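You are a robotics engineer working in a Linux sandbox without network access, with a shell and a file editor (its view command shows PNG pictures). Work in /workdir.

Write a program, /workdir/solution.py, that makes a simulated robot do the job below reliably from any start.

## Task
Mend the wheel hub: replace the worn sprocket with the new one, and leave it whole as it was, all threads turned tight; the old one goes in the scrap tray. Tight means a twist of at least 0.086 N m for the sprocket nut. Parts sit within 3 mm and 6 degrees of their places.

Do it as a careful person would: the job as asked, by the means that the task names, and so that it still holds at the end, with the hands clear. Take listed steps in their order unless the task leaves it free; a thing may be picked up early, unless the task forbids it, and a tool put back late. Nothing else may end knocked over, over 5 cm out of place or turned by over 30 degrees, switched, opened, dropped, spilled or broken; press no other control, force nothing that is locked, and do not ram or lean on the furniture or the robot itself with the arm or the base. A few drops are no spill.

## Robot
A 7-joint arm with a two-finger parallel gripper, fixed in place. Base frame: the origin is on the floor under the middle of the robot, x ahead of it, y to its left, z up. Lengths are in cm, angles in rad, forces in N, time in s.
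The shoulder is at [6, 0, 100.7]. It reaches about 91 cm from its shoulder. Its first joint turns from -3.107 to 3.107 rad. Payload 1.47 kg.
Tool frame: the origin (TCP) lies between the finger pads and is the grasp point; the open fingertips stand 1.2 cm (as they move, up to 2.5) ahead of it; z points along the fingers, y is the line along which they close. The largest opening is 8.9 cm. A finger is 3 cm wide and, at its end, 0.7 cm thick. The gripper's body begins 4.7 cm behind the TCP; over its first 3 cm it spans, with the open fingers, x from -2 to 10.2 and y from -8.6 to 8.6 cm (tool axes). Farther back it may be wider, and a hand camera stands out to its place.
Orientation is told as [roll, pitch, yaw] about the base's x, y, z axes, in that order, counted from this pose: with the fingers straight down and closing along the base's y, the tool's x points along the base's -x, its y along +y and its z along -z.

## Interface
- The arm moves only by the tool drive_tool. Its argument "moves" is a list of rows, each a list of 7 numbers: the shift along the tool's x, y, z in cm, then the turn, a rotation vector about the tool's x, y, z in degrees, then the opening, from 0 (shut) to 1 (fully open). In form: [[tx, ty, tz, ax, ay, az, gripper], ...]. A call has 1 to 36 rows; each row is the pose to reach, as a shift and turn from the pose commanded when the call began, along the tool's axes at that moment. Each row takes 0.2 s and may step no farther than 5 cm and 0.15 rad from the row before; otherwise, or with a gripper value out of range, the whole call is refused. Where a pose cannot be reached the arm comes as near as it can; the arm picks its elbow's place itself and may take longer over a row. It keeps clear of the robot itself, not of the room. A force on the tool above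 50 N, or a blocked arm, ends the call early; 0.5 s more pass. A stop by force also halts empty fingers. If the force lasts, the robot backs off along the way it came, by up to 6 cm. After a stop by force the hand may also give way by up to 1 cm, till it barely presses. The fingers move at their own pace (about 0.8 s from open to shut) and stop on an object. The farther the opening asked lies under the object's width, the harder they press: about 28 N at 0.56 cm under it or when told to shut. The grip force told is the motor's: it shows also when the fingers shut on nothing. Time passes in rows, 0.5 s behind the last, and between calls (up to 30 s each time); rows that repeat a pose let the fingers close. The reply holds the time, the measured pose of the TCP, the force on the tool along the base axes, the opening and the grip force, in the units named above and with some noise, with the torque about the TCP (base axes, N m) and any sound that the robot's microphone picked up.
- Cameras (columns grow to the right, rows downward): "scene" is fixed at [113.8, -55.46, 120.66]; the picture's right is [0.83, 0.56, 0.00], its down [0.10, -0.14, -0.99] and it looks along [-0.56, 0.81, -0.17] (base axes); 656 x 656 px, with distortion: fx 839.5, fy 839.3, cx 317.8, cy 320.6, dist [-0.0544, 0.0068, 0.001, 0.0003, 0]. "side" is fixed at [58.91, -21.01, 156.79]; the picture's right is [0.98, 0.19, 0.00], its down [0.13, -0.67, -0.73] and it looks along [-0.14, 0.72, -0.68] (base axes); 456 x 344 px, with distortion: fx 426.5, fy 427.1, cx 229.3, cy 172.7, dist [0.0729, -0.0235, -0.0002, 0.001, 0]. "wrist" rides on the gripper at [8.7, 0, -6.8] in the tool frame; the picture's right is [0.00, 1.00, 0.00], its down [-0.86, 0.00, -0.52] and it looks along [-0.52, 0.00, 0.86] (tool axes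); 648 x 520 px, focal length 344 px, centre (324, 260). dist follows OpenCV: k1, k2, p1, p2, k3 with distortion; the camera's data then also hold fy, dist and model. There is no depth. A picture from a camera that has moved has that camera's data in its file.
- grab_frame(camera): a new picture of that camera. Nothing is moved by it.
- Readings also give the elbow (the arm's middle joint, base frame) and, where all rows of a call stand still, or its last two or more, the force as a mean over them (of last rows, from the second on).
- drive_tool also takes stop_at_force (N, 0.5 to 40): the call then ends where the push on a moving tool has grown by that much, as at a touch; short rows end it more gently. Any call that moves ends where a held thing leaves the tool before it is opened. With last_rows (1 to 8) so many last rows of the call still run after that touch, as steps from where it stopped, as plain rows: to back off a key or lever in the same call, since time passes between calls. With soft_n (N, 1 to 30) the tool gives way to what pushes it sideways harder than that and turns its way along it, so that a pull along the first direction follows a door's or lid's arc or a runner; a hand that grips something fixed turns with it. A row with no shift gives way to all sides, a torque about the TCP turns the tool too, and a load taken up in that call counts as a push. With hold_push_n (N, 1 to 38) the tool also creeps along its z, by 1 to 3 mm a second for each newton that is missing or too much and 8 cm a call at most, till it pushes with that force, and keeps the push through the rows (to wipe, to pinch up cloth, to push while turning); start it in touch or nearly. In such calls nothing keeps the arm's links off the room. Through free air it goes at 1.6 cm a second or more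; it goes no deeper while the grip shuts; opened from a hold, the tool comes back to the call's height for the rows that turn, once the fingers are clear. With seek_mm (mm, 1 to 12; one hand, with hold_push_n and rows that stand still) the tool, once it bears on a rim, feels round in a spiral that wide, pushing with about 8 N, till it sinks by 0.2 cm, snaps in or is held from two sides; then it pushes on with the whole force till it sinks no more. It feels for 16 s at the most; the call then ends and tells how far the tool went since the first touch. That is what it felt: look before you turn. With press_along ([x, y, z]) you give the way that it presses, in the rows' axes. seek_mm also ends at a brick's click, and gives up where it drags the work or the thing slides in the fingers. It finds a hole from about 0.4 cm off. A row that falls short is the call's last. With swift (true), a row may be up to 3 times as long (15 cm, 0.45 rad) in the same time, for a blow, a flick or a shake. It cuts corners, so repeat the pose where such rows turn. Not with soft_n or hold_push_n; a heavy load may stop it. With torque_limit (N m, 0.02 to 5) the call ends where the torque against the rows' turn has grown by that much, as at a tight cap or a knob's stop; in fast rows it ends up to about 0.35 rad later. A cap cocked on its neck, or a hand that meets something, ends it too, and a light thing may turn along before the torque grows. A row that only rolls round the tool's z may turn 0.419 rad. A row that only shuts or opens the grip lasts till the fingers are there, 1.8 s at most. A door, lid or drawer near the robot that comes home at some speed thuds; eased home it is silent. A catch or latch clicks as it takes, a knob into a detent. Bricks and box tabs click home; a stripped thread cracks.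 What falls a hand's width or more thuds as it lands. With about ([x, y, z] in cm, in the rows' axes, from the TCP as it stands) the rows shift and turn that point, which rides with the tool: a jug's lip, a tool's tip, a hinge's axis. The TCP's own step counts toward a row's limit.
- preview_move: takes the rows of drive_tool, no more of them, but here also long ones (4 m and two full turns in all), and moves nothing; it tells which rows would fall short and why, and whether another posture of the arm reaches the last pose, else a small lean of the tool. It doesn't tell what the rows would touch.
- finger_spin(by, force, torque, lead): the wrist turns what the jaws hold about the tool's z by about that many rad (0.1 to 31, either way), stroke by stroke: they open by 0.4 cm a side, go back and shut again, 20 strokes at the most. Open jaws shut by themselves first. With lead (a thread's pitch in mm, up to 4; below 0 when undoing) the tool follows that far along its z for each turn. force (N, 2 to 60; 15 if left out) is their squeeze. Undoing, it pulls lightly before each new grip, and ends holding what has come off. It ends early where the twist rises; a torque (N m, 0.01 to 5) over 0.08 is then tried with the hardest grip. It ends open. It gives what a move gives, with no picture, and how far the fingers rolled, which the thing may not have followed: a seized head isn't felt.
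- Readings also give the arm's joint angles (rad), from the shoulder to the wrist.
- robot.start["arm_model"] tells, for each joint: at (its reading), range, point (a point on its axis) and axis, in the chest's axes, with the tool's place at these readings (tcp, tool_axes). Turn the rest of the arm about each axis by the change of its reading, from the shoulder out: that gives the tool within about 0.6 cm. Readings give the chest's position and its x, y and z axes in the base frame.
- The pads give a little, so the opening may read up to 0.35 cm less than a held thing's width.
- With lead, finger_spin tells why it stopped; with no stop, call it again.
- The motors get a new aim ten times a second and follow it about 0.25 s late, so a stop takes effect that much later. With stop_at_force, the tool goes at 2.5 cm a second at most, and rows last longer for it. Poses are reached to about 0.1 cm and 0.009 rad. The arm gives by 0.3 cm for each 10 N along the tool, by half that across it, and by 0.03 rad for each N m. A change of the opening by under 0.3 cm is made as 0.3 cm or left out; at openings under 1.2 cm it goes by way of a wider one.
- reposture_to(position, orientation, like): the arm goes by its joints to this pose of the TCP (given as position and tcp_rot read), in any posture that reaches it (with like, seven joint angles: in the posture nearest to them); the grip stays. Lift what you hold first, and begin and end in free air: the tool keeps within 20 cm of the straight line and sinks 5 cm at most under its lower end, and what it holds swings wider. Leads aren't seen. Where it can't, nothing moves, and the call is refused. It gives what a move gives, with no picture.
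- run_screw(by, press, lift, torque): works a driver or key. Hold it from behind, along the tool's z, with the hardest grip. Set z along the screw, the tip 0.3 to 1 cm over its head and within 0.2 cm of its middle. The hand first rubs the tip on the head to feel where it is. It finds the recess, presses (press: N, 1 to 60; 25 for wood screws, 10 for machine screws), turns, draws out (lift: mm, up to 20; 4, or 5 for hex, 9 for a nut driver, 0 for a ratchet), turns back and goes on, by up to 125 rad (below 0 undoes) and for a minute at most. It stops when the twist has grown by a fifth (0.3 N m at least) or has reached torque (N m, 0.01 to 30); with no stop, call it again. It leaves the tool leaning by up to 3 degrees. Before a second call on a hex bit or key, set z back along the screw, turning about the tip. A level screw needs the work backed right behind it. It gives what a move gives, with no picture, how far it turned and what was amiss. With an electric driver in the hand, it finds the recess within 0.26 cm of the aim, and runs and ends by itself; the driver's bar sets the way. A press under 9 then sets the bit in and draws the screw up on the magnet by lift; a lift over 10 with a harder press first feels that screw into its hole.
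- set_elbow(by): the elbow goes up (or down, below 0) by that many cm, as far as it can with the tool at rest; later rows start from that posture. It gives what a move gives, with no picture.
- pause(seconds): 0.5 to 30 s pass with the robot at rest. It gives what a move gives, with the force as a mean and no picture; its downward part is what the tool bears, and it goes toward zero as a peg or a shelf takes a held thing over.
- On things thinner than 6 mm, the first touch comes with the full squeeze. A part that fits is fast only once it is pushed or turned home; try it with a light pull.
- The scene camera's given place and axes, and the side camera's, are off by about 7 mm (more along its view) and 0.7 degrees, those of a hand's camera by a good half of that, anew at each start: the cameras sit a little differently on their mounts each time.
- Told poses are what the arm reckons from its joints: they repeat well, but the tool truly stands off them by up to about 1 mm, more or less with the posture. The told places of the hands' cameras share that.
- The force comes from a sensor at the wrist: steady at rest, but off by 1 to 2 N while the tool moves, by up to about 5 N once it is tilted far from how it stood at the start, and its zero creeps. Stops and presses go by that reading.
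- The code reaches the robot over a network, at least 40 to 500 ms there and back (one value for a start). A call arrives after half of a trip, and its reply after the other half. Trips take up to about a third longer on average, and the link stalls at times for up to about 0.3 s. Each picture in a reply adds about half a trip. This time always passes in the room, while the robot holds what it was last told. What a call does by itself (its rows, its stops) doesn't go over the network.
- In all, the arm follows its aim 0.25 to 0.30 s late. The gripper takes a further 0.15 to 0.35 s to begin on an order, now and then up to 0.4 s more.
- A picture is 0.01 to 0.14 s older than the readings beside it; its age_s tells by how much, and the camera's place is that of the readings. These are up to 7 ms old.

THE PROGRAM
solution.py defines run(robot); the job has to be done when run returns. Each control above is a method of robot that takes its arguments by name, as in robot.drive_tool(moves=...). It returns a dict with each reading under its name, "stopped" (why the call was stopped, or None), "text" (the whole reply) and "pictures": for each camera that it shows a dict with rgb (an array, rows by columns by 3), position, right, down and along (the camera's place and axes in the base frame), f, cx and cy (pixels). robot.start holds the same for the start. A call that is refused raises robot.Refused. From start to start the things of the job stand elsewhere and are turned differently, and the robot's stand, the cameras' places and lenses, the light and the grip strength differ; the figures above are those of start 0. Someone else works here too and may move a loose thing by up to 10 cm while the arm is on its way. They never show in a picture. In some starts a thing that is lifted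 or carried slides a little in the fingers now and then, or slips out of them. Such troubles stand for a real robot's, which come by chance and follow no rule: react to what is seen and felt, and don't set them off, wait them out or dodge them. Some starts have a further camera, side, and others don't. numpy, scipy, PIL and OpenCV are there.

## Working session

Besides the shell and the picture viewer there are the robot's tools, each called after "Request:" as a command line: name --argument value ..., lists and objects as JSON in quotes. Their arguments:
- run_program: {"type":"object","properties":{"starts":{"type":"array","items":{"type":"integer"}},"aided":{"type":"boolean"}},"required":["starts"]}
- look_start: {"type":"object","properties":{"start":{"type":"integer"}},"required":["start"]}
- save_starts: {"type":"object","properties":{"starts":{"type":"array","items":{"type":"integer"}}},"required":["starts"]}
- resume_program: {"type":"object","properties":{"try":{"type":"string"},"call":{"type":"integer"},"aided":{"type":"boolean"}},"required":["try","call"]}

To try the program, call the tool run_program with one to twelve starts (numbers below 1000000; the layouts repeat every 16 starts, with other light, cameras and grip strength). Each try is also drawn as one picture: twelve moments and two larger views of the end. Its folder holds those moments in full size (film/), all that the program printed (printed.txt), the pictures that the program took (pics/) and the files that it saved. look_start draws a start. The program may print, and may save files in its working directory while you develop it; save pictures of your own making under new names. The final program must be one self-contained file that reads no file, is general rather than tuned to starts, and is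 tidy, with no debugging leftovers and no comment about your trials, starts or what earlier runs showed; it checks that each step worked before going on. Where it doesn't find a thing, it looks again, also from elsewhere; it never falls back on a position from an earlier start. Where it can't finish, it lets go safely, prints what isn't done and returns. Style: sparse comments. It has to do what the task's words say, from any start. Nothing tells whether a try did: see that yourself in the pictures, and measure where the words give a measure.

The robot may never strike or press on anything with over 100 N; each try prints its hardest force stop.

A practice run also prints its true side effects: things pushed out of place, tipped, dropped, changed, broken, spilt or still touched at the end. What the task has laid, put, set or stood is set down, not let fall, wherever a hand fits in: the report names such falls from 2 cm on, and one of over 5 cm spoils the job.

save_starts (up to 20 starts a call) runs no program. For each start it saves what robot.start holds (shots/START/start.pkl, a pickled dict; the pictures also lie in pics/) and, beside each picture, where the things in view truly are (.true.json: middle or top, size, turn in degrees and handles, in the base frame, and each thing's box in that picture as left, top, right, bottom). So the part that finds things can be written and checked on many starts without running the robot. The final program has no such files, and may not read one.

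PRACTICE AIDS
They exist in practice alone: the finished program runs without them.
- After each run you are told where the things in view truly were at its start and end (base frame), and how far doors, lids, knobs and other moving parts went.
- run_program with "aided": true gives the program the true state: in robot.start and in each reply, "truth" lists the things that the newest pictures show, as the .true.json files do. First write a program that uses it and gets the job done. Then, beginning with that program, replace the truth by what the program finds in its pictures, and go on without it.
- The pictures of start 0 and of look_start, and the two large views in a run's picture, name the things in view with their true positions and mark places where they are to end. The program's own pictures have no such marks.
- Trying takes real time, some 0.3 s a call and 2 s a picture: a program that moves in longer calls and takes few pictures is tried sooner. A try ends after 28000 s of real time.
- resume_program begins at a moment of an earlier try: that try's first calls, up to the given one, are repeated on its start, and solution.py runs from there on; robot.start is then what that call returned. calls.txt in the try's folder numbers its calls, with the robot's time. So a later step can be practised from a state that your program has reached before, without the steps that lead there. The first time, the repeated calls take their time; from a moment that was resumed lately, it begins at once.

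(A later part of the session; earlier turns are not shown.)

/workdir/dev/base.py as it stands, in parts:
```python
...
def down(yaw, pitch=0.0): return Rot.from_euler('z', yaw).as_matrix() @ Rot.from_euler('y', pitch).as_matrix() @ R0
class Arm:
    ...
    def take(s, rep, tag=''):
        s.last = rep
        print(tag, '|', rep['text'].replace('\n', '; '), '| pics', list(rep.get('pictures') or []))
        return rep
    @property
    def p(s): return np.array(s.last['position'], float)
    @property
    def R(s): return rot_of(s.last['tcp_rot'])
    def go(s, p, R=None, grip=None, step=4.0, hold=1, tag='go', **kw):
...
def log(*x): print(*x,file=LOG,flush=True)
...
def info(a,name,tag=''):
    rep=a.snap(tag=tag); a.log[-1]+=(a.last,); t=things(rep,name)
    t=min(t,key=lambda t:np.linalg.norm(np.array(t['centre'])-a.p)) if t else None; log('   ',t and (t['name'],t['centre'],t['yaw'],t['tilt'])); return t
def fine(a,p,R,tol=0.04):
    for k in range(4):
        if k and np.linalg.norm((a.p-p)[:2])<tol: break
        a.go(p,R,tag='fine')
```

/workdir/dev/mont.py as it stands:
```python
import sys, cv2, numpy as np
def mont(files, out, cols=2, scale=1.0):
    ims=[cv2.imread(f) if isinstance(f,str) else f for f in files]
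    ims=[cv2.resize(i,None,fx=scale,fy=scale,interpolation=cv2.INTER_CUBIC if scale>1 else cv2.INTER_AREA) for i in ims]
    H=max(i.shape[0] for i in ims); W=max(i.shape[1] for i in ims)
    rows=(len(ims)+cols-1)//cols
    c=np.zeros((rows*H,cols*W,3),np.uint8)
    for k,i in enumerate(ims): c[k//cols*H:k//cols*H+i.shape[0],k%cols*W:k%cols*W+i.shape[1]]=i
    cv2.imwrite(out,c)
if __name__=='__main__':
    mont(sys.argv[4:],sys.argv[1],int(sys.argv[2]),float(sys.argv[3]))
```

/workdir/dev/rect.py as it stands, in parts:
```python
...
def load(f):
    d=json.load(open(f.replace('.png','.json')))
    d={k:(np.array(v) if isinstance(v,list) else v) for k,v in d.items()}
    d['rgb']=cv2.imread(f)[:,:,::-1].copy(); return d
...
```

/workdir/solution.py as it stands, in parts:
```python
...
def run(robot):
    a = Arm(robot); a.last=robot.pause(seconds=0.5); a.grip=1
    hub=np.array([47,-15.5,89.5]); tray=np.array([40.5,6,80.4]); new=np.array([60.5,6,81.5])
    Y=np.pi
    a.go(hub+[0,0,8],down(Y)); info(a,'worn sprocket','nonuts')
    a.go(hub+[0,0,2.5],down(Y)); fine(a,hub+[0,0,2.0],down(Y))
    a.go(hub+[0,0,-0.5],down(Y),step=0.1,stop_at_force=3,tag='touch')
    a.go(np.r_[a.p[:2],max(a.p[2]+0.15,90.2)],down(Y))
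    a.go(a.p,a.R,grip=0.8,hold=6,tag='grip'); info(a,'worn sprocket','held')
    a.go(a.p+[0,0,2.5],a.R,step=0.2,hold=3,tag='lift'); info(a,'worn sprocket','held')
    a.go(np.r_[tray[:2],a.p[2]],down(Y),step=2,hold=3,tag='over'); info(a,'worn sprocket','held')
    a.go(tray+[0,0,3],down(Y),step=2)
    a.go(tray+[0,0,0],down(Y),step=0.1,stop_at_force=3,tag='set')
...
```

View /workdir/pics/a.png

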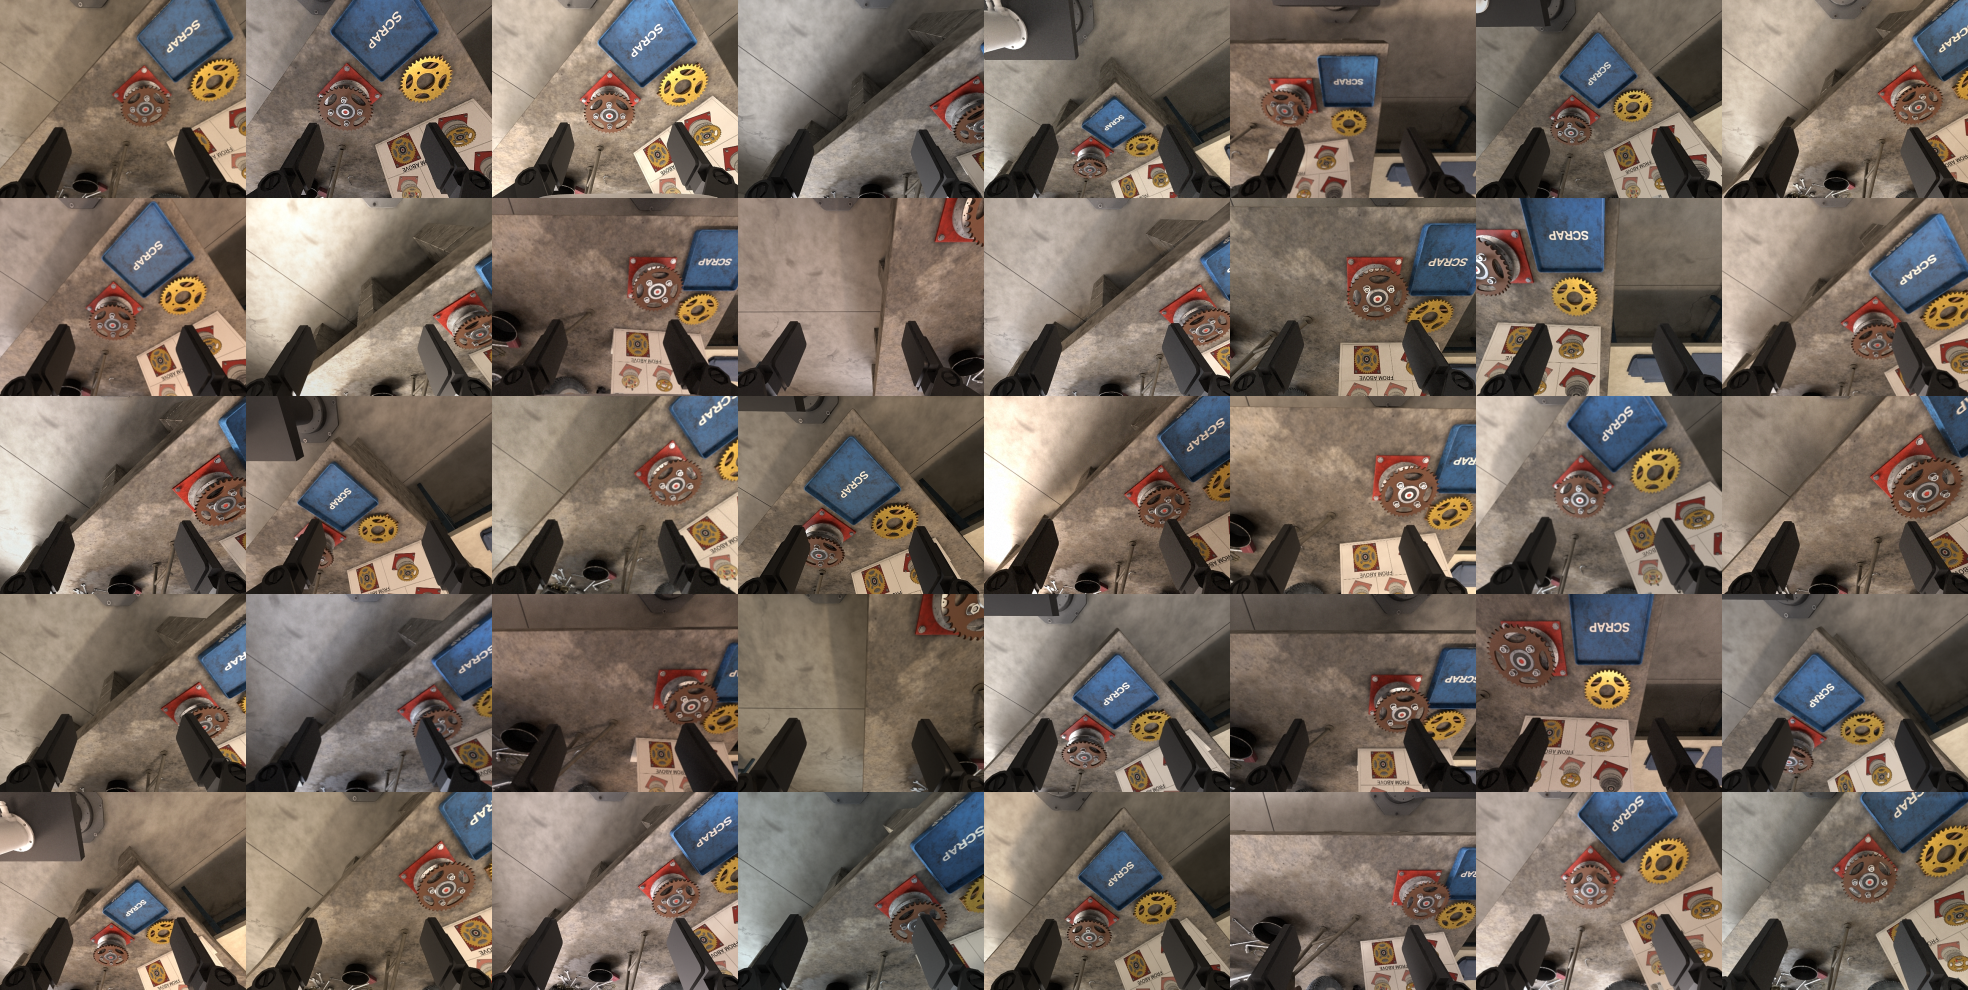

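```bash
cd /workdir; cat > dev/p1_vision.py <<'EOF'
"""Replace the worn sprocket on a wheel hub: nuts off, sprockets swapped, nuts on and tight."""
import cv2
import numpy as np
from scipy.optimize import least_squares, minimize
from scipy.spatial.transform import Rotation

# Part sizes in cm. A sprocket's frame lies in the middle of its top face, its windows on the axes.
THICK, BORE, HOLE, STUD_CIRCLE, ROOT, TIP = 0.6, 2.85, 0.43, 4.1, 7.0, 7.9
HUB_HEIGHT = 9.8
NUT_HEIGHT, NUT_HOLE, NUT_FLATS = 1.0, 0.4, 1.3
TRAY_SIZE, TRAY_RIM, TRAY_FLOOR = 20.0, 3.0, 0.4
UP = np.array([0.0, 0.0, 1.0])


def turn(vector):
    return Rotation.from_rotvec(vector).as_matrix()


def wrap(angle, period=2 * np.pi):
    return (angle + period / 2) % period - period / 2


def heading(angle):
    return np.stack([np.cos(angle), np.sin(angle), np.zeros_like(angle)], -1)


def ramp(x, low, high):
    return np.clip((x - low) / (high - low), 0, 1)


class Pose:
    def __init__(self, p, R):
        self.p, self.R = np.array(p, float), np.array(R, float)

    def __mul__(self, other):
        return Pose(self.apply(other.p), self.R @ other.R)

    def apply(self, points):
        return np.asarray(points) @ self.R.T + self.p

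    def inverse(self):
        return Pose(-self.p @ self.R, self.R.T)

    def nudged(self, step):
        return self * Pose(step[:3], turn(step[3:6]))

    @property
    def yaw(self):
        return np.arctan2(self.R[1, 0], self.R[0, 0])

    @property
    def tilt(self):
        return np.arccos(min(1.0, abs(self.R[2, 2])))


def level(p, yaw):
    return Pose(p, turn(yaw * UP))


class View:
    """A picture with its camera. Colours are log ratios against the surroundings' cast."""

    def __init__(self, picture, mount=np.zeros(6), cast=None):
        axes = np.array([picture[k] for k in ("right", "down", "along")], float).T
        self.told = Pose(picture["position"], Rotation.from_matrix(axes).as_matrix())
        self.camera = self.told.nudged(mount)
        self.focal = np.array([picture["f"], picture.get("fy", picture["f"])])
        self.centre = np.array([picture["cx"], picture["cy"]]) - 0.5
        self.dist = picture.get("dist", np.zeros(5))
        self.rgb = np.asarray(picture["rgb"], np.float32)
        logs = np.log(cv2.GaussianBlur(self.rgb, (0, 0), 0.7) + 8)
        chroma = logs[..., :2] - logs[..., 1:]
        self.cast = np.median(chroma.reshape(-1, 2), 0) if cast is None else cast
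        self.chroma = chroma - self.cast

    def project(self, points, camera=None):
        q = (camera or self.camera).inverse().apply(points)
        depth = np.maximum(q[..., 2], 1e-3)
        x, y = np.clip(q[..., 0] / depth, -2, 2), np.clip(q[..., 1] / depth, -2, 2)
        k1, k2, p1, p2, k3 = self.dist
        r = np.minimum(x * x + y * y, 1.0)
        gain = 1 + r * (k1 + r * (k2 + r * k3))
        bent = [x * gain + 2 * p1 * x * y + p2 * (r + 2 * x * x), y * gain + p1 * (r + 2 * y * y) + 2 * p2 * x * y]
        return np.stack(bent, -1) * self.focal + self.centre

    def sees(self, uv, margin=0):
        return np.all((uv >= margin) & (uv <= np.array(self.rgb.shape[1::-1]) - 1 - margin), -1)

    def paint(self, name):
        u, w = self.chroma[..., 0], self.chroma[..., 1]
        if name == "worn":
            return ramp(u, 0.07, 0.15) * ramp(u, 0.6, 0.45) * ramp(w - u, 0.12, 0.02) * ramp(w, -0.06, 0.02)
        if name == "new":
            return ramp(w, 0.14, 0.26) * ramp(w - u, 0.06, 0.16)
        if name == "red":
            return ramp(u - w, 0.35, 0.5)
        return ramp(-u - w, 0.25, 0.45)

    def plan(self, image, frame, half, scale):
        """The image laid onto the frame's xy plane, with the mask of what the camera sees of it."""
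        steps = np.arange(-round(half * scale), round(half * scale) + 1) / scale
        x, y = np.meshgrid(steps, steps)
        uv = self.project(frame.apply(np.stack([x, y, 0 * x], -1)))
        return sample(image, uv), self.sees(uv)


def sample(image, uv):
    uv = uv.astype(np.float32)
    return cv2.remap(np.asarray(image, np.float32), uv[..., 0], uv[..., 1], cv2.INTER_LINEAR, borderMode=cv2.BORDER_REPLICATE)


def correlate(image, kernel):
    return cv2.filter2D(np.asarray(image, np.float32), -1, np.asarray(kernel, np.float32), borderType=cv2.BORDER_CONSTANT)


def peak(score, frame, scale):
    row, column = np.unravel_index(np.argmax(score), score.shape)
    return frame.apply((np.array([column, row, 0]) - np.array([1, 1, 0]) * (len(score) // 2)) / scale)


def disc_grid(radius, scale):
    steps = np.arange(-int(radius * scale), int(radius * scale) + 1) / scale
    return np.meshgrid(steps, steps)


WINDOW = [5.2, 1.05, 0.05, 2.42, 0.0, 0.0, 0.0]


def window_outline(t):
    c = WINDOW
    radial = c[0] + c[1] * np.cos(t) - c[2] * np.cos(2 * t) + c[4] * np.cos(3 * t)
    return np.stack([radial, c[3] * np.sin(t) + c[5] * np.sin(2 * t) + c[6] * np.sin(3 * t), 0 * t], -1)


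def sprocket_edges(bare):
    """Points on the rims of the openings, with normals that point into them."""
    t = (np.arange(32) + 0.5) * np.pi / 16
    rim = window_outline(t)
    inward = np.cross(UP, window_outline(t + 1e-3) - rim)
    inward /= np.linalg.norm(inward, axis=1, keepdims=True)
    points, normals = [], []
    for k in range(4):
        quarter = turn(k * np.pi / 2 * UP)
        points.append(rim @ quarter.T)
        normals.append(inward @ quarter.T)
    if bare:
        ring = heading(np.arange(48) * np.pi / 24)
        points.append(BORE * ring)
        normals.append(-ring)
    return np.vstack(points), np.vstack(normals)


def match_sprocket(view, name, frame, half, scale=3.0, turns=12):
    """Best score and pose of a sprocket that lies in the frame's plane."""
    paint, seen = view.plan(cv2.GaussianBlur(view.paint(name), (0, 0), 1.0), frame, half, scale)
    paint = paint * seen
    x, y = disc_grid(10, scale)
    radius, best = np.hypot(x, y), (-1.0, None)
    for yaw in np.arange(turns) * np.pi / 2 / turns:
        off = wrap(np.arctan2(y, x) - yaw, np.pi / 2)
        window = ((radius * np.cos(off) - 5.2) / 1.05) ** 2 + (radius * np.sin(off) / 2.4) ** 2 < 1
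        solid = (radius > BORE) & (radius < ROOT) & ~window
        around = (radius > TIP + 0.2) & (radius < 10)
        kernel = solid / solid.sum() - sum(m / m.sum() for m in (window, radius < BORE - 0.3, around)) / 3
        score = correlate(paint, kernel)
        if score.max() > best[0]:
            best = (float(score.max()), Pose(peak(score, frame, scale), frame.R @ turn(yaw * UP)))
    return best


def trace_edges(view, pose, bare, reach):
    """Model points on the sprocket's silhouette, and where the picture has them along their normals."""
    points, normals = sprocket_edges(bare)
    eye = pose.inverse().apply(view.camera.p)
    wall_shows = np.sum(normals * (eye - points), 1) > 0
    points = points - THICK * np.outer(wall_shows, UP)
    uv = view.project(pose.apply(points))
    tangent = view.project(pose.apply(points + 0.01 * np.cross(UP, normals))) - uv
    across = tangent[:, ::-1] * [1, -1] / np.linalg.norm(tangent, axis=1, keepdims=True)
    outward = view.project(pose.apply(points + 0.01 * normals)) - uv
    across *= np.sign(np.sum(across * outward, 1))[:, None]
    pixels = max(2.5, reach * view.focal[0] / np.linalg.norm(eye))
    steps = np.arange(-int(2 * pixels) - 8, int(2 * pixels) + 9) / 2
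    lines = uv[:, None] + steps[:, None] * across[:, None]
    chroma = sample(view.chroma, lines)
    own = np.median(sample(view.chroma, view.project(pose.apply(solid_spots()))[None])[0], 0)
    unlike = np.minimum(np.linalg.norm(chroma - own, axis=2) / np.linalg.norm(own), 1.0)
    rise = np.zeros_like(unlike)
    rise[:, 4:-4] = (unlike[:, 8:] + unlike[:, 6:-2] - unlike[:, 2:-6] - unlike[:, :-8]) / 2
    rise[:, np.abs(steps) > pixels] = 0
    rough = np.argmax(rise, 1)
    colours = sample(view.rgb, lines)
    slope = np.zeros_like(unlike)
    slope[:, 1:-1] = np.linalg.norm(colours[:, 2:] - colours[:, :-2], axis=2)
    near = np.abs(np.arange(len(steps)) - rough[:, None]) <= 3
    crest = np.argmax(slope * near, 1)
    weight = slope ** 2 * (np.abs(np.arange(len(steps)) - crest[:, None]) <= 2) + 1e-9
    found = uv + across * (weight @ steps / weight.sum(1))[:, None]
    good = (rise.max(1) > 0.3) & view.sees(uv, 6)
    return points[good], found[good], across[good]


def solid_spots():
    angles = np.arange(24) * np.pi / 12
    return np.vstack([6.65 * heading(angles), 5.6 * heading(np.pi / 4 + np.arange(4) * np.pi / 2)])


def edge_errors(view, pose, edges, camera=None):
    points, found, across = edges
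    return np.sum((view.project(pose.apply(points), camera) - found) * across, 1)


def fit_sprocket(view, pose, bare, reach=0.7, firm=(0, 0, 0, 1, 1, 0)):
    """The pose that fits the edges, and the share of them that agree. firm holds axes near the guess."""
    guess, step, share = pose, np.zeros(6), 0.0
    for span, softness in ((reach, 2.0), (reach * 0.6, 1.0), (0.25, 0.6), (0.12, 0.4)):
        edges = trace_edges(view, pose, bare, span)
        if len(edges[0]) < 20:
            return pose, 0.0
        step = least_squares(lambda s: np.r_[robust(edge_errors(view, guess.nudged(s), edges), softness), s * firm],
                             step, x_scale=[1, 1, 1, 0.1, 0.1, 0.1]).x
        pose = guess.nudged(step)
        share = np.sum(np.abs(edge_errors(view, pose, edges)) < 0.8) / len(sprocket_edges(bare)[0])
    return pose, share


def robust(errors, softness):
    return np.sign(errors) * softness * np.sqrt(np.log1p((errors / softness) ** 2))


def calibrate(views, poses):
    """The hand camera's mounting error and the hub's pose, from views of the sprocket on it."""
    edges = [trace_edges(view, pose, False, 0.12) for view, pose in zip(views, poses)]

    def errors(x, softness):
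        hub = poses[0].nudged(x[6:])
        misses = [edge_errors(v, hub, e, v.told.nudged(x[:6])) for v, e in zip(views, edges)]
        return np.r_[robust(np.concatenate(misses), softness), x[:3] * 3, x[3:6] * 150, hub.R[:2, 2] * 1000]

    x = np.zeros(12)
    for softness in (20.0, 2.0, 0.7):
        x = least_squares(errors, x, args=(softness,), x_scale=[1, 1, 1, 0.05, 0.05, 0.05] * 2).x
    return x[:6], poses[0].nudged(x[6:]), float(np.median(np.abs(errors(x, 100.0))))
EOF
cat > dev/t_cal.py <<'EOF'
import sys,glob,pickle,time; sys.path.insert(0,'dev')
import p1_vision as V
from p1_vision import *
from mont import mont
np.set_printoptions(precision=3,suppress=True,linewidth=160)
def draw(view,pose,bare):
    im=cv2.resize(view.rgb[:,:,::-1].astype(np.uint8),None,fx=2,fy=2,interpolation=cv2.INTER_CUBIC)
    e=trace_edges(view,pose,bare,0.12); er=edge_errors(view,pose,e)
    for q,r in zip(e[1],er): cv2.circle(im,tuple(int(x) for x in (q+.5)*2),2,(0,255,0) if abs(r)<.8 else (0,0,255),-1)
    return im
if __name__=='__main__':
  ims=[]; ALL=[]
  for d in sorted(glob.glob('runs/006_*')):
    L=pickle.load(open(d+'/log.pkl','rb'))
    T=[t for t in L[0][2]['truth'] if t['name']=='worn sprocket'][0]
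    views=[];poses=[];cast=None;t0=time.time()
    for l in L:
        v=View(l[2]['pictures']['wrist'],cast=cast); cast=v.cast
        s,p=match_sprocket(v,'worn',level(np.array(T['centre'])+[1,2,.3],0),14)
        if poses: p=level(p.p,poses[0].yaw+wrap(p.yaw-poses[0].yaw,np.pi/2))
        p,sh=fit_sprocket(v,p,False)
        print(f'  {s:.2f} {sh:.2f}',p.p-T['centre'],round(np.degrees(p.tilt),2),round(np.degrees(wrap(p.yaw-np.radians(T['yaw']),np.pi/2)),2))
        views.append(v);poses.append(p); ALL.append((v,p,False))
    m,h,r=calibrate(views,poses)
    print(d,'mount',m[:3],np.degrees(m[3:]),'hub',h.p-T['centre'],np.degrees(wrap(h.yaw-np.radians(T['yaw']),np.pi/2)).round(2),np.degrees(h.tilt).round(2),'res',round(r,2),round(time.time()-t0,1))
    ims.append(draw(views[2],poses[2],False)[150:850,250:1050])
  mont(ims,'pics/a.png',3,0.8)
EOF
python3 dev/t_cal.py | awk 'NR<=8 || /mount/'
```

```text
  0.79 0.68 [0.325 0.275 0.908] 0.49 -0.72
  0.78 0.62 [0.312 0.244 0.616] 0.3 -0.96
  0.77 0.55 [-0.172 -0.075  0.603] 0.05 -0.51
  0.80 0.64 [0.204 0.29  0.773] 0.38 -0.44
  0.79 0.59 [ 0.346 -0.3    0.59 ] 0.41 -0.52
  0.80 0.66 [ 0.371 -0.327  0.789] 0.94 -0.75
  0.80 0.55 [0.467 0.093 0.663] 0.4 -0.67
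runs/006_start16 mount [0.035 0.254 0.199] [ 0.194  0.54  -0.599] hub [ 0.162 -0.045  0.534] 0.08 0.01 res 0.67 0.7
runs/006_start17 mount [-0.222  0.348  0.344] [-0.384 -0.217  0.358] hub [-0.076  0.102  0.555] 0.09 0.01 res 0.65 0.7
runs/006_start19 mount [-0.297 -0.042  0.026] [ 0.378 -0.085  0.307] hub [ 0.035 -0.114  0.494] 0.1 0.01 res 0.62 0.6
runs/006_start20 mount [-0.051  0.683 -0.542] [ 0.166  0.144 -0.062] hub [0.059 0.102 0.539] 0.05 0.01 res 0.61 0.6
runs/006_start24 mount [-0.21  -0.002  0.039] [ 0.5    0.128 -0.294] hub [-0.144  0.041  0.479] 0.13 0.03 res 0.57 0.6
runs/006_start31 mount [-0.024  0.379 -0.868] [0.299 0.157 0.185] hub [0.027 0.148 0.567] -0.28 0.02 res 0.64 0.6
```

View /workdir/pics/a.png

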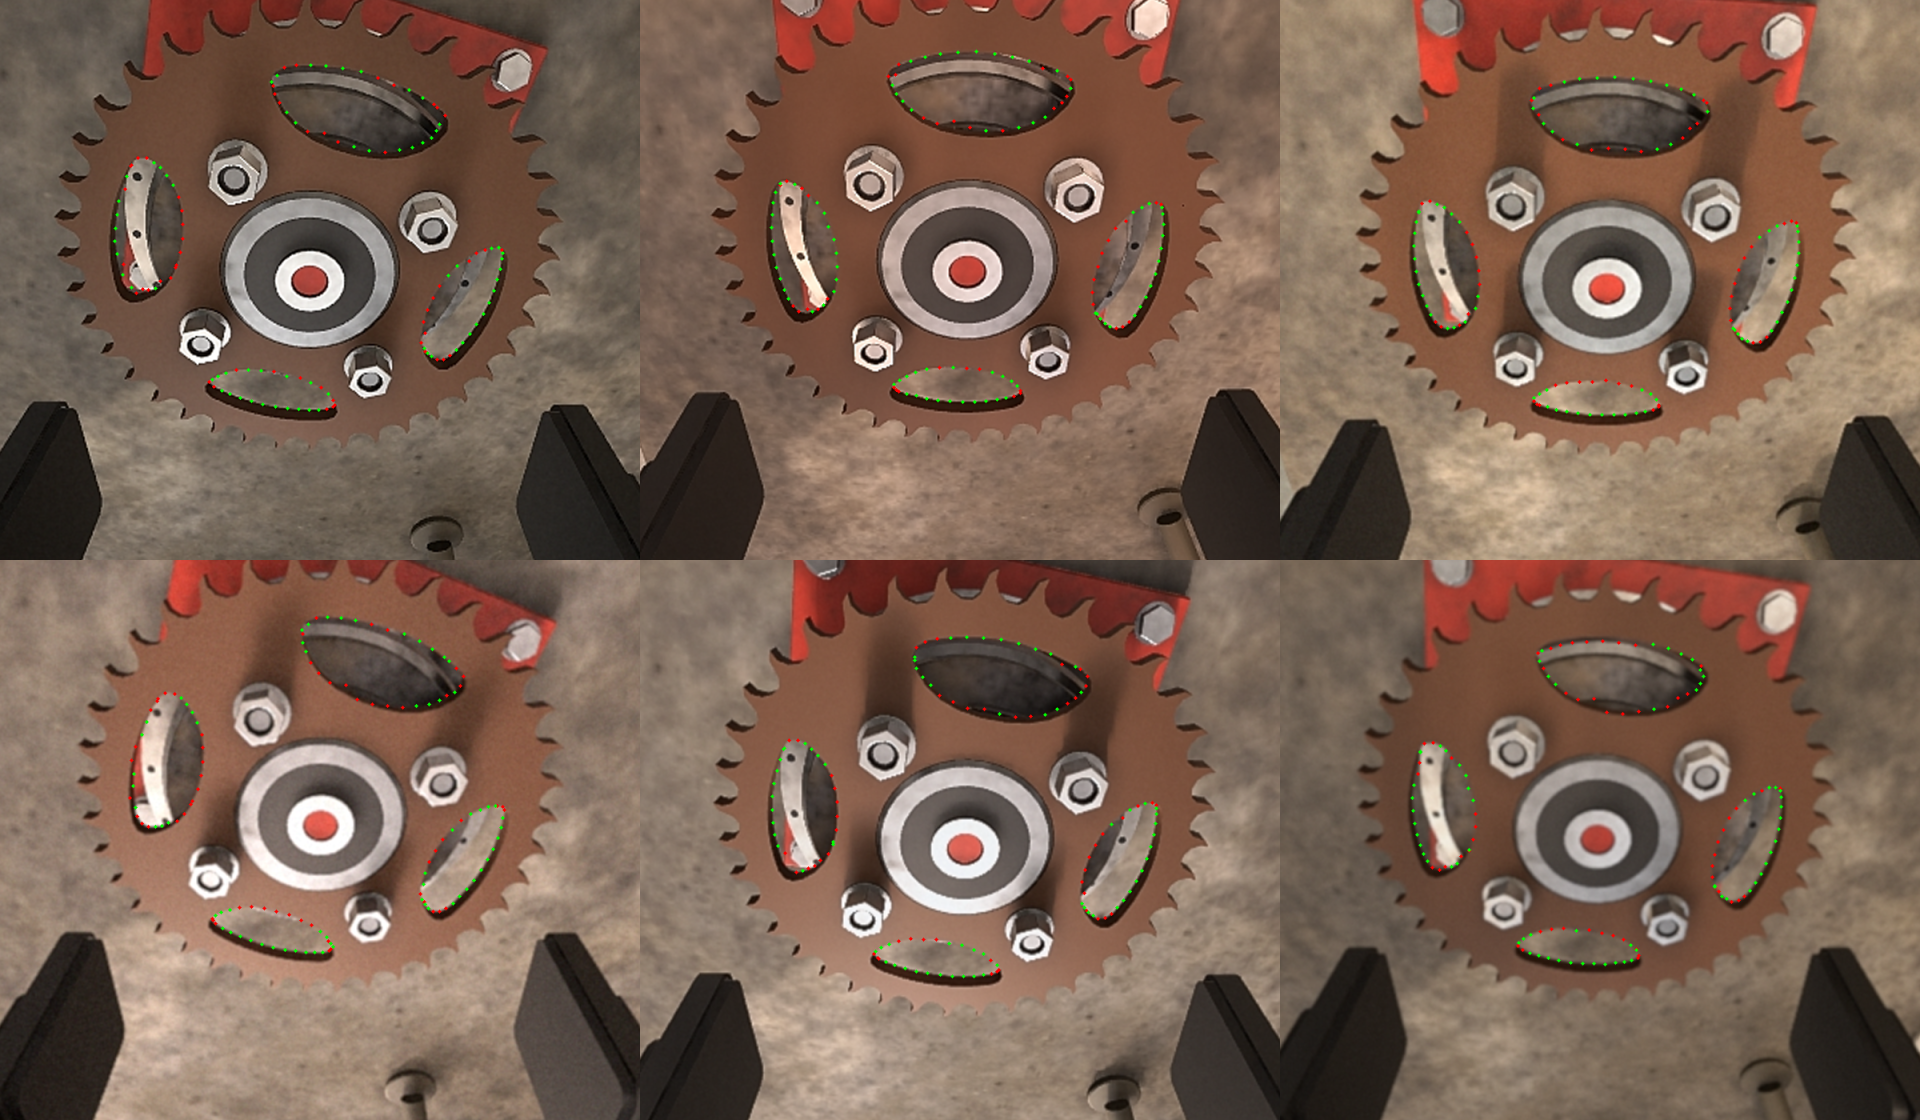

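```bash
cd /workdir; cat > dev/t_shape.py <<'EOF'
import sys,glob,pickle,time; sys.path.insert(0,'dev')
import p1_vision as V
from p1_vision import *
np.set_printoptions(precision=3,suppress=True,linewidth=160)
sets=[]
for d in sorted(glob.glob('runs/006_*')):
    L=pickle.load(open(d+'/log.pkl','rb'))
    T=[t for t in L[0][2]['truth'] if t['name']=='worn sprocket'][0]
    cast=None
    for l in L[1:]:
        v=View(l[2]['pictures']['wrist'],cast=cast or None) if cast is None else View(l[2]['pictures']['wrist'],cast=cast)
        if cast is None: cast=View(L[0][2]['pictures']['wrist']).cast; v=View(l[2]['pictures']['wrist'],cast=cast)
        sets.append([v,level(np.array(T['centre'])+[0,0,.3],np.radians(T['yaw'])),False,d,T])
L=pickle.load(open(glob.glob('runs/002_*/log.pkl')[0],'rb')); cast=View(L[0][2]['pictures']['wrist']).cast
for l in L[4:7]: sets.append([View(l[2]['pictures']['wrist'],cast=cast),level([60.5,6,81.8],np.pi/4),True,'g',None])
for it in range(4):
    A=[];b=[];BR=[]
    for s in sets:
        v,p,bare=s[:3]
        p,sh=fit_sprocket(v,p,bare,reach=0.7 if it==0 else 0.2); s[1]=p
        pts,found,across=e=trace_edges(v,p,bare,0.12); er=edge_errors(v,p,e)
        P,N=sprocket_edges(bare)
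        idx=np.array([np.argmin(np.linalg.norm(P[:,:2]-q[:2],axis=1)) for q in pts])
        gain=np.sum((v.project(p.apply(pts+0.01*N[idx]))-v.project(p.apply(pts)))*across,1)/0.01
        d=-er/gain
        for i,x in zip(idx,d):
            if i<128: A.append(i%32); b.append(x)
            else: BR.append(x)
    A=np.array(A);b=np.array(b); med=np.array([np.median(b[A==i]) for i in range(32)])
    P,N=sprocket_edges(False); Q=P[:32]+med[:,None]*N[:32]
    def f(c):
        V.WINDOW[:]=list(c); o=window_outline(np.linspace(0,2*np.pi,2000)); dd=Q[:,None]-o[None]; j=np.argmin(np.linalg.norm(dd,axis=2),1)
        t=np.linspace(0,2*np.pi,2000)[j]; n=np.cross(UP,window_outline(t+1e-3)-window_outline(t)); n/=np.linalg.norm(n,axis=1,keepdims=True)
        return np.r_[np.sum((Q-window_outline(t))*n,1),0.05*np.array(c[4:])]
    r=least_squares(f,V.WINDOW[:],diff_step=1e-4); V.WINDOW[:]=list(r.x); V.BORE-=np.median(BR)
    print(it,np.abs(med).max().round(3),r.x,np.abs(r.fun).max().round(3),V.BORE, 'mad',np.median(np.abs(b)).round(4))
for d in sorted(glob.glob('runs/006_*')):
    S=[s for s in sets if s[3]==d]; T=S[0][4]
    m,h,r=calibrate([s[0] for s in S],[s[1] for s in S])
    print(d,'mount',m[:3],np.degrees(m[3:]),'hub',h.p-T['centre'],np.degrees(wrap(h.yaw-np.radians(T['yaw']),np.pi/2)).round(2),'res',round(r,2))
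    print('    per view',np.array([ (s[0].told.nudged(m)*(s[0].camera.inverse()*s[1])).p-h.p for s in S]).T.round(2).tolist())
EOF
python3 dev/t_shape.py
```

```text
0 0.097 [5.204 0.958 0.088 2.666 0.116 0.09  0.225] 0.013 2.8340123402899082 mad 0.0336
1 0.014 [5.187 0.981 0.074 2.627 0.093 0.115 0.192] 0.011 2.8309798241687303 mad 0.0122
2 0.01 [5.205 0.976 0.091 2.638 0.098 0.088 0.193] 0.01 2.8301817126704547 mad 0.0125
3 0.013 [5.188 0.984 0.074 2.623 0.089 0.115 0.187] 0.012 2.8302150425297223 mad 0.0118
runs/006_start16 mount [0.012 0.177 0.222] [ 0.042  0.609 -0.482] hub [ 0.166 -0.042  0.479] -0.03 res 0.27
    per view [[0.0, -0.02, 0.01, -0.0, 0.0, -0.0], [-0.01, -0.0, 0.01, 0.0, -0.02, 0.02], [0.01, 0.02, 0.09, -0.01, 0.14, -0.01]]
runs/006_start17 mount [-0.197  0.321  0.349] [-0.425 -0.282  0.468] hub [-0.072  0.102  0.52 ] -0.06 res 0.32
    per view [[0.0, -0.01, 0.01, 0.01, -0.04, -0.02], [-0.0, 0.0, 0.01, -0.0, -0.01, 0.01], [-0.01, 0.01, 0.07, 0.01, 0.15, 0.01]]
runs/006_start19 mount [-0.345 -0.052  0.022] [0.367 0.055 0.406] hub [ 0.036 -0.112  0.472] 0.07 res 0.26
    per view [[-0.01, -0.01, 0.0, 0.0, -0.0, -0.02], [-0.01, 0.0, 0.02, -0.01, -0.03, 0.0], [-0.02, 0.01, 0.05, 0.01, 0.15, -0.02]]
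runs/006_start20 mount [-0.057  0.643 -0.548] [ 0.067  0.167 -0.133] hub [0.057 0.104 0.519] 0.12 res 0.34
    per view [[0.0, -0.01, 0.01, -0.01, -0.0, 0.01], [-0.01, 0.0, -0.01, 0.0, -0.03, 0.02], [-0.01, 0.03, 0.01, -0.0, 0.13, -0.03]]
runs/006_start24 mount [-0.252 -0.014  0.024] [ 0.46   0.256 -0.147] hub [-0.15   0.045  0.482] -0.0 res 0.29
    per view [[-0.0, -0.01, 0.0, -0.03, 0.0, -0.01], [0.0, -0.01, 0.01, -0.01, -0.03, 0.02], [-0.02, 0.03, 0.02, 0.01, 0.13, -0.01]]
runs/006_start31 mount [-0.008  0.371 -0.882] [0.292 0.127 0.215] hub [0.028 0.153 0.539] -0.37 res 0.35
    per view [[0.0, 0.0, 0.01, -0.01, 0.02, -0.02], [0.0, -0.01, 0.01, -0.01, -0.04, -0.01], [-0.0, 0.01, 0.06, -0.01, 0.16, -0.01]]
```

```bash
cd /workdir; python3 - <<'EOF'
import re
s=open('dev/p1_vision.py').read()
c=[round(x*1.018,2) for x in [5.196,0.98,0.082,2.63,0.094,0.10,0.19]]; print(c)
s=s.replace("WINDOW = [5.2, 1.05, 0.05, 2.42, 0.0, 0.0, 0.0]",f"WINDOW = {c}").replace("0.6, 2.85, 0.43","0.6, 2.88, 0.43")
open('dev/p1_vision.py','w').write(s)
EOF
sed -i 's/for it in range(4)/for it in range(2)/' dev/t_shape.py; python3 dev/t_shape.py
```

```text
[5.29, 1.0, 0.08, 2.68, 0.1, 0.1, 0.19]
0 0.015 [5.301 0.995 0.093 2.681 0.097 0.09  0.192] 0.013 2.8802646546973296 mad 0.0129
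1 0.014 [5.29  1.001 0.081 2.671 0.091 0.108 0.188] 0.013 2.8812538732174917 mad 0.012
runs/006_start16 mount [0.016 0.03  0.056] [-0.171  0.6   -0.514] hub [ 0.168 -0.044  0.291] -0.0 res 0.22
    per view [[0.01, -0.02, 0.01, -0.01, 0.01, 0.0], [-0.0, -0.0, 0.01, 0.01, 0.01, 0.01], [0.01, 0.02, 0.05, -0.01, 0.01, -0.0]]
runs/006_start17 mount [-0.2    0.166  0.186] [-0.671 -0.282  0.458] hub [-0.072  0.102  0.336] -0.06 res 0.26
    per view [[0.0, -0.01, 0.0, 0.01, -0.02, -0.02], [-0.0, 0.0, 0.01, -0.0, 0.0, 0.01], [-0.02, 0.0, 0.04, 0.0, 0.01, 0.02]]
runs/006_start19 mount [-0.357 -0.196 -0.153] [0.174 0.07  0.424] hub [ 0.034 -0.114  0.289] 0.06 res 0.23
    per view [[-0.01, -0.01, -0.0, 0.01, 0.0, -0.01], [-0.01, 0.0, 0.02, -0.01, -0.01, 0.0], [-0.02, 0.01, 0.01, 0.02, 0.03, -0.0]]
runs/006_start20 mount [-0.066  0.501 -0.735] [-0.149  0.189 -0.132] hub [0.056 0.104 0.335] 0.11 res 0.3
    per view [[0.0, -0.02, 0.0, -0.01, -0.01, 0.01], [-0.01, 0.0, -0.01, 0.0, -0.01, 0.02], [-0.01, 0.02, -0.03, -0.0, 0.01, -0.02]]
runs/006_start24 mount [-0.261 -0.162 -0.148] [ 0.256  0.267 -0.127] hub [-0.149  0.045  0.296] -0.02 res 0.25
    per view [[-0.0, -0.01, -0.0, -0.03, 0.0, -0.0], [0.0, -0.01, 0.0, -0.01, 0.0, 0.02], [-0.02, 0.03, -0.02, 0.01, 0.0, 0.0]]
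runs/006_start31 mount [-0.005  0.229 -1.073] [0.087 0.118 0.231] hub [0.029 0.153 0.359] -0.39 res 0.31
    per view [[0.0, -0.0, 0.01, -0.01, 0.0, -0.01], [0.01, -0.01, 0.01, -0.01, -0.02, -0.01], [-0.0, 0.0, 0.01, -0.01, 0.04, -0.02]]
```

```bash
cd /workdir; cat dev/base.py > solution.py; cat >> solution.py <<'EOF'
def run(robot):
    a = Arm(robot); a.last=robot.pause(seconds=0.5); a.grip=1
    hub=np.array([47,-15.5,89.5])
    Y=np.pi
    a.go(hub+[0,0,8],down(Y))
    a.go(hub+[0,0,2.5],down(Y)); fine(a,hub+[0,0,2.0],down(Y))
    a.go(hub+[0,0,0.9],down(Y),step=0.2,stop_at_force=3,tag='touch')
    a.go(a.p,a.R,grip=0.8,hold=6,tag='grip')
    a.go(a.p+[0,0,1.8],a.R,step=0.3,hold=3,tag='lift')
    for off,dy,seek in (([0.1,0],0,0),([0.1,0],0,3),([0,0.2],0,3),([0,0],0.025,3)):
        log('wall',time.time())
        fine(a,hub+[*off,2.6],down(Y+dy))
        a.go(hub+[*off,0.5],down(Y+dy),step=0.1,stop_at_force=4,tag=f'ins{off}{dy}')
        kw=dict(seek_mm=seek) if seek else dict(soft_n=2)
        a.take(robot.drive_tool(moves=[[0,0,0,0,0,0,0.8]]*(3 if seek else 12),hold_push_n=10,**kw),'seek'); info(a,'worn sprocket')
        a.go(a.p*[1,1,0]+[0,0,92.3],a.R,step=0.3,tag='up')
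    fine(a,hub+[0,0,2.6],down(Y))
    a.go(hub+[0,0,0.5],down(Y),step=0.1,stop_at_force=4,tag=f'ins')
    a.take(robot.drive_tool(moves=[[0,0,0,0,0,0,0.8]]*3,hold_push_n=10,seek_mm=3),'seek'); info(a,'worn sprocket')
    a.go(a.p,a.R,grip=1,hold=4); a.go(a.p+[0,0,6],a.R,step=1)
    n=np.array([42.06,-31.94,0]); Y=np.radians(210)
    a.go(n+[0,0,96],down(Y),grip=0.3); a.go(n+[0,0,85]); fine(a,n+[0,0,82.7],down(Y)); a.go(a.p,a.R,grip=0,hold=6,tag='grip'); info(a,'sprocket nut')
    a.go(n+[0,0,95]); s=np.array([44.1,-18.4,0]); a.go(s+[0,0,95])
    for off,seek in (([0,0],0),([0.1,0],0),([0,0.1],0),([0.2,0],0),([0,0.2],0),([0.2,0],4),([0,0.3],4),([0,0],4)):
        log('wall',time.time())
        fine(a,s+[*off,93.9],down(Y))
        a.go(s+[*off,92.5],down(Y),step=0.1,stop_at_force=3,tag=f'nut{off}')
        kw=dict(seek_mm=seek) if seek else dict(soft_n=1)
        a.take(robot.drive_tool(moves=[[0,0,0,0,0,0,0]]*(3 if seek else 8),hold_push_n=8,**kw),'seek'); info(a,'sprocket nut')
        a.go(a.p*[1,1,0]+[0,0,94],a.R,step=0.2,stop_at_force=5,tag='up')
    pickle.dump(a.log, open('log.pkl','wb'))
EOF
```

```text
(no output)
```

Request:
resume_program --try "007_start14" --call 92 --aided true

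```text
start 14: the program ran to its end; ended at 1025 s after 104 calls; force stops 0; side effects: hub nut0 is still touched; picture: runs/011_start14/film.png
truly, at the start (base frame, cm): new sprocket middle [60.5, 6.0, 81.5], turned -45.0 degrees; sprocket nut middle [49.9, -18.4, 90.3], turned -90.0 degrees; sprocket nut middle [49.9, -12.6, 90.3], turned -90.0 degrees; sprocket nut middle [44.1, -12.6, 90.3], turned -90.0 degrees; sprocket nut middle [44.1, -18.4, 90.3], turned -90.0 degrees; worn sprocket middle [47.0, -15.5, 89.5], turned -90.0 degrees; scrap tray top [40.5, 6.0, 80.4], turned -90.0 degrees; scrap tray middle [40.5, 6.0, 81.5], turned -90.0 degrees; sprocket rest middle [60.5, 6.0, 80.6], turned -90.0 degrees
truly, at the end (base frame, cm): new sprocket middle [60.5, 6.0, 81.5], turned -45.0 degrees; sprocket nut middle [44.1, -18.4, 91.1], turned -60.0 degrees; sprocket nut middle [46.0, -31.9, 80.5], turned -121.0 degrees; sprocket nut middle [49.9, -31.9, 80.5], turned -120.0 degrees; sprocket nut middle [54.1, -31.9, 80.5], turned -120.0 degrees; worn sprocket middle [47.0, -15.5, 89.5], turned -90.0 degrees; scrap tray top [40.5, 6.0, 80.4], turned -90.0 degrees; scrap tray middle [40.5, 6.0, 81.5], turned -90.0 degrees; sprocket rest middle [60.5, 6.0, 80.6], turned -90.0 degrees; wheel hub leaflet middle [83.3, -8.7, 93.3], turned -95.0 degrees
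```

```bash
cd /workdir; grep -v "^go\|^fine\|^up" runs/009*/log.txt | sed "s/{'stopped in row.*//; s/ j7=[^ ]*//; s/ T=[^]]*]//" | cut -c1-330
```

```text
grep: runs/009*/log.txt: No such file or directory
```

```bash
cd /workdir; grep -v "^go\|^fine" runs/011*/log.txt | sed "s/{'stopped in row.*//; s/ j7=[^ ]*//; s/ T=[^]]*]//; s/ g=[^ ]*//; s/{[^}]*}//" | cut -c1-260
```

```text
touch      t=837.6 p=[47.02, -15.48, 90.35] r=[0.0, -0.005, -3.138] F=[0.3, 0.1, 0.4] w=8.88  
grip       t=840.4 p=[46.99, -15.47, 90.39] r=[0.0, -0.005, 3.14] F=[-0.31, 0.05, 1.32] w=8.23  
lift       t=842.9 p=[47.03, -15.5, 92.18] r=[0.0, -0.005, 3.14] F=[0.15, 0.18, -4.98] w=8.23  
wall 1798242161.3857012
ins[0.1, 0]0 t=849.5 p=[47.06, -15.53, 91.03] r=[-0.002, 0.001, 3.141] F=[-0.3, 0.2, -4.8] w=8.23 
seek       t=852.6 p=[47.0, -15.5, 90.39] r=[0.002, 0.0, 3.142] F=[-1.35, 0.2, 2.69] w=8.23  
    ('worn sprocket', [47.0, -15.5, 89.5], -90.0, 0)
up         t=855.1 p=[46.94, -15.45, 91.63] r=[0.007, -0.009, 3.142] F=[3.8, -1.1, -6.3] w=8.23  
wall 1798242186.317453
ins[0.1, 0]0 t=861.1 p=[47.1, -15.48, 91.82] r=[-0.005, 0.003, 3.142] F=[0.1, 0.1, -4.9] w=8.23 
seek       t=864.1 p=[47.03, -15.53, 90.38] r=[0.002, -0.002, 3.142] F=[-2.75, -0.3, -0.55] w=8.23  stopped in row 3: it sank and bears again, or is held from two sides; the commanded pose is now the measured one
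    ('worn sprocket', [47.0, -15.5, 89.5], -90.0, 0)
up         t=866.6 p=[47.09, -15.49, 92.25] r=[0.002, 0.0, 3.142] F=[0.2, 0.3, -5.0] w=8.23  
wall 1798242207.161941
ins[0, 0.2]0 t=872.8 p=[47.0, -15.25, 91.89] r=[-0.007, 0.0, -3.142] F=[0.1, 0.0, -4.9] w=8.23 
seek       t=877.3 p=[46.99, -15.5, 90.37] r=[-0.002, 0.0, -3.14] F=[-0.43, -0.25, 0.96] w=8.23  stopped in row 3: it sank and bears again, or is held from two sides; the commanded pose is now the measured one
    ('worn sprocket', [47.0, -15.5, 89.5], -90.0, 0)
up         t=879.9 p=[47.08, -15.58, 92.29] r=[-0.002, 0.002, -3.142] F=[0.3, 0.1, -5.1] w=8.23  
wall 1798242233.8208442
ins[0, 0]0.025 t=883.8 p=[46.99, -15.55, 91.21] r=[0.0, 0.0, -3.121] F=[1.6, -0.7, -5.4] w=8.23 
seek       t=890.7 p=[47.04, -15.54, 90.34] r=[-0.001, -0.004, -3.135] F=[-0.76, 0.52, 2.56] w=8.23  stopped in row 3: it sank and bears again, or is held from two sides; the commanded pose is now the measured one
    ('worn sprocket', [47.0, -15.5, 89.5], -90.0, 0)
up         t=893.2 p=[47.03, -15.56, 92.28] r=[-0.001, -0.004, -3.137] F=[0.2, 0.4, -5.0] w=8.23  
ins        t=899.1 p=[47.0, -15.51, 90.36] r=[0.004, 0.0, 3.138] F=[0.1, 0.0, -4.0] w=8.23 
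seek       t=909.9 p=[46.97, -15.52, 90.28] r=[-0.001, -0.004, -3.133] F=[0.49, 0.01, 2.97] w=8.23  stopped in row 3: it sank and bears again, or is held from two sides; the commanded pose is now the measured one
    ('worn sprocket', [47.0, -15.5, 89.5], -90.0, 0)
grip       t=925.8 p=[42.13, -31.97, 82.79] r=[0.001, 0.0, -2.625] F=[0.11, 0.3, 0.48] w=1.31  
    ('sprocket nut', [42.2, -31.9, 80.5], -60.0, 0)
wall 1798242319.5501838
nut[0, 0]  t=932.6 p=[44.07, -18.43, 93.34] r=[0.0, -0.002, -2.618] F=[0.1, -0.3, 0.5] w=1.31 
seek       t=934.9 p=[44.06, -18.44, 93.34] r=[0.0, 0.005, -2.618] F=[-1.05, 0.06, 7.27] w=1.31  
    ('sprocket nut', [44.1, -18.4, 91.1], -60.0, 0)
up         t=936.8 p=[44.07, -18.44, 93.34] r=[0.0, 0.004, -2.618] F=[0.6, -0.3, 0.5] w=1.31 
wall 1798242333.0357053
nut[0.1, 0] t=943.4 p=[44.14, -18.42, 93.36] r=[-0.002, 0.003, -2.621] F=[0.1, 0.1, 0.6] w=1.31 
seek       t=945.7 p=[44.12, -18.42, 93.35] r=[0.003, 0.009, -2.621] F=[-0.96, 0.57, 7.4] w=1.29  
    ('sprocket nut', [44.1, -18.4, 91.1], -60.0, 0)
up         t=947.7 p=[44.12, -18.42, 93.35] r=[0.002, 0.007, -2.621] F=[0.5, -0.1, 0.4] w=1.29 
wall 1798242354.1049488
nut[0, 0.1] t=953.9 p=[44.11, -18.41, 93.41] r=[0.003, -0.003, -2.623] F=[3.1, -2.3, -2.1] w=1.29 
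seek       t=956.2 p=[44.11, -18.42, 93.4] r=[0.0, 0.0, -2.623] F=[-0.72, -0.24, 7.55] w=1.29  
    ('sprocket nut', [44.1, -18.4, 91.1], -60.0, 0)
up         t=957.9 p=[44.11, -18.42, 93.4] r=[-0.002, -0.002, -2.623] F=[0.9, -0.4, 0.5] w=1.31 
wall 1798242373.7744093
nut[0.2, 0] t=962.9 p=[44.23, -18.35, 93.43] r=[0.007, 0.0, -2.614] F=[-0.2, 0.4, 0.3] w=1.29 
seek       t=965.1 p=[44.22, -18.36, 93.42] r=[0.005, 0.005, -2.616] F=[-1.11, 0.57, 6.84] w=1.29  
    ('sprocket nut', [44.1, -18.4, 91.1], -60.0, 0)
up         t=966.8 p=[44.22, -18.36, 93.42] r=[0.003, 0.003, -2.616] F=[0.3, 0.0, 0.3] w=1.29 
wall 1798242391.328668
nut[0, 0.2] t=969.6 p=[44.18, -18.39, 93.49] r=[0.005, 0.003, -2.618] F=[3.2, -2.5, -1.7] w=1.29 
seek       t=971.9 p=[44.2, -18.4, 93.48] r=[0.0, -0.002, -2.62] F=[-0.77, -0.06, 7.74] w=1.29  
    ('sprocket nut', [44.1, -18.4, 91.1], -60.0, 0)
up         t=974.0 p=[44.2, -18.39, 93.48] r=[-0.002, -0.004, -2.62] F=[0.8, -0.1, 0.7] w=1.29 
wall 1798242406.567199
nut[0.2, 0] t=978.1 p=[44.24, -18.36, 93.48] r=[0.0, 0.007, -2.62] F=[-0.1, 0.2, 0.2] w=1.31 
seek       t=995.4 p=[44.31, -18.29, 93.21] r=[0.007, 0.004, -2.62] F=[-0.5, -0.2, 8.07] w=1.29  
    ('sprocket nut', [44.1, -18.4, 91.1], -60.0, 0)
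up         t=997.2 p=[44.32, -18.29, 93.21] r=[0.005, 0.0, -2.618] F=[0.4, -0.4, 0.3] w=1.29 
wall 1798242454.4184182
nut[0, 0.3] t=1000.7 p=[44.11, -18.09, 93.41] r=[0.0, 0.0, -2.618] F=[-0.1, 0.1, 0.8] w=1.29 
seek       t=1008.5 p=[44.35, -18.31, 93.22] r=[0.0, -0.007, -2.625] F=[0.93, -2.25, 7.99] w=1.29  stopped in row 3: it sank and bears again, or is held from two sides; the commanded pose is now the measured one
    ('sprocket nut', [44.1, -18.4, 91.1], -60.0, 0)
up         t=1009.9 p=[44.36, -18.31, 93.25] r=[0.0, -0.005, -2.625] F=[0.3, 0.3, 0.1] w=1.29 
wall 1798242481.3011107
nut[0, 0]  t=1016.6 p=[44.1, -18.4, 93.37] r=[0.0, -0.005, -2.616] F=[0.1, 0.0, 0.8] w=1.29 
seek       t=1023.7 p=[44.24, -18.37, 93.22] r=[-0.002, -0.009, -2.622] F=[-0.61, 1.82, 8.13] w=1.29  stopped in row 3: it sank and bears again, or is held from two sides; the commanded pose is now the measured one
    ('sprocket nut', [44.1, -18.4, 91.1], -60.0, 0)
up         t=1025.2 p=[44.25, -18.37, 93.24] r=[0.0, -0.009, -2.622] F=[0.0, 0.2, 0.3] w=1.31 
```

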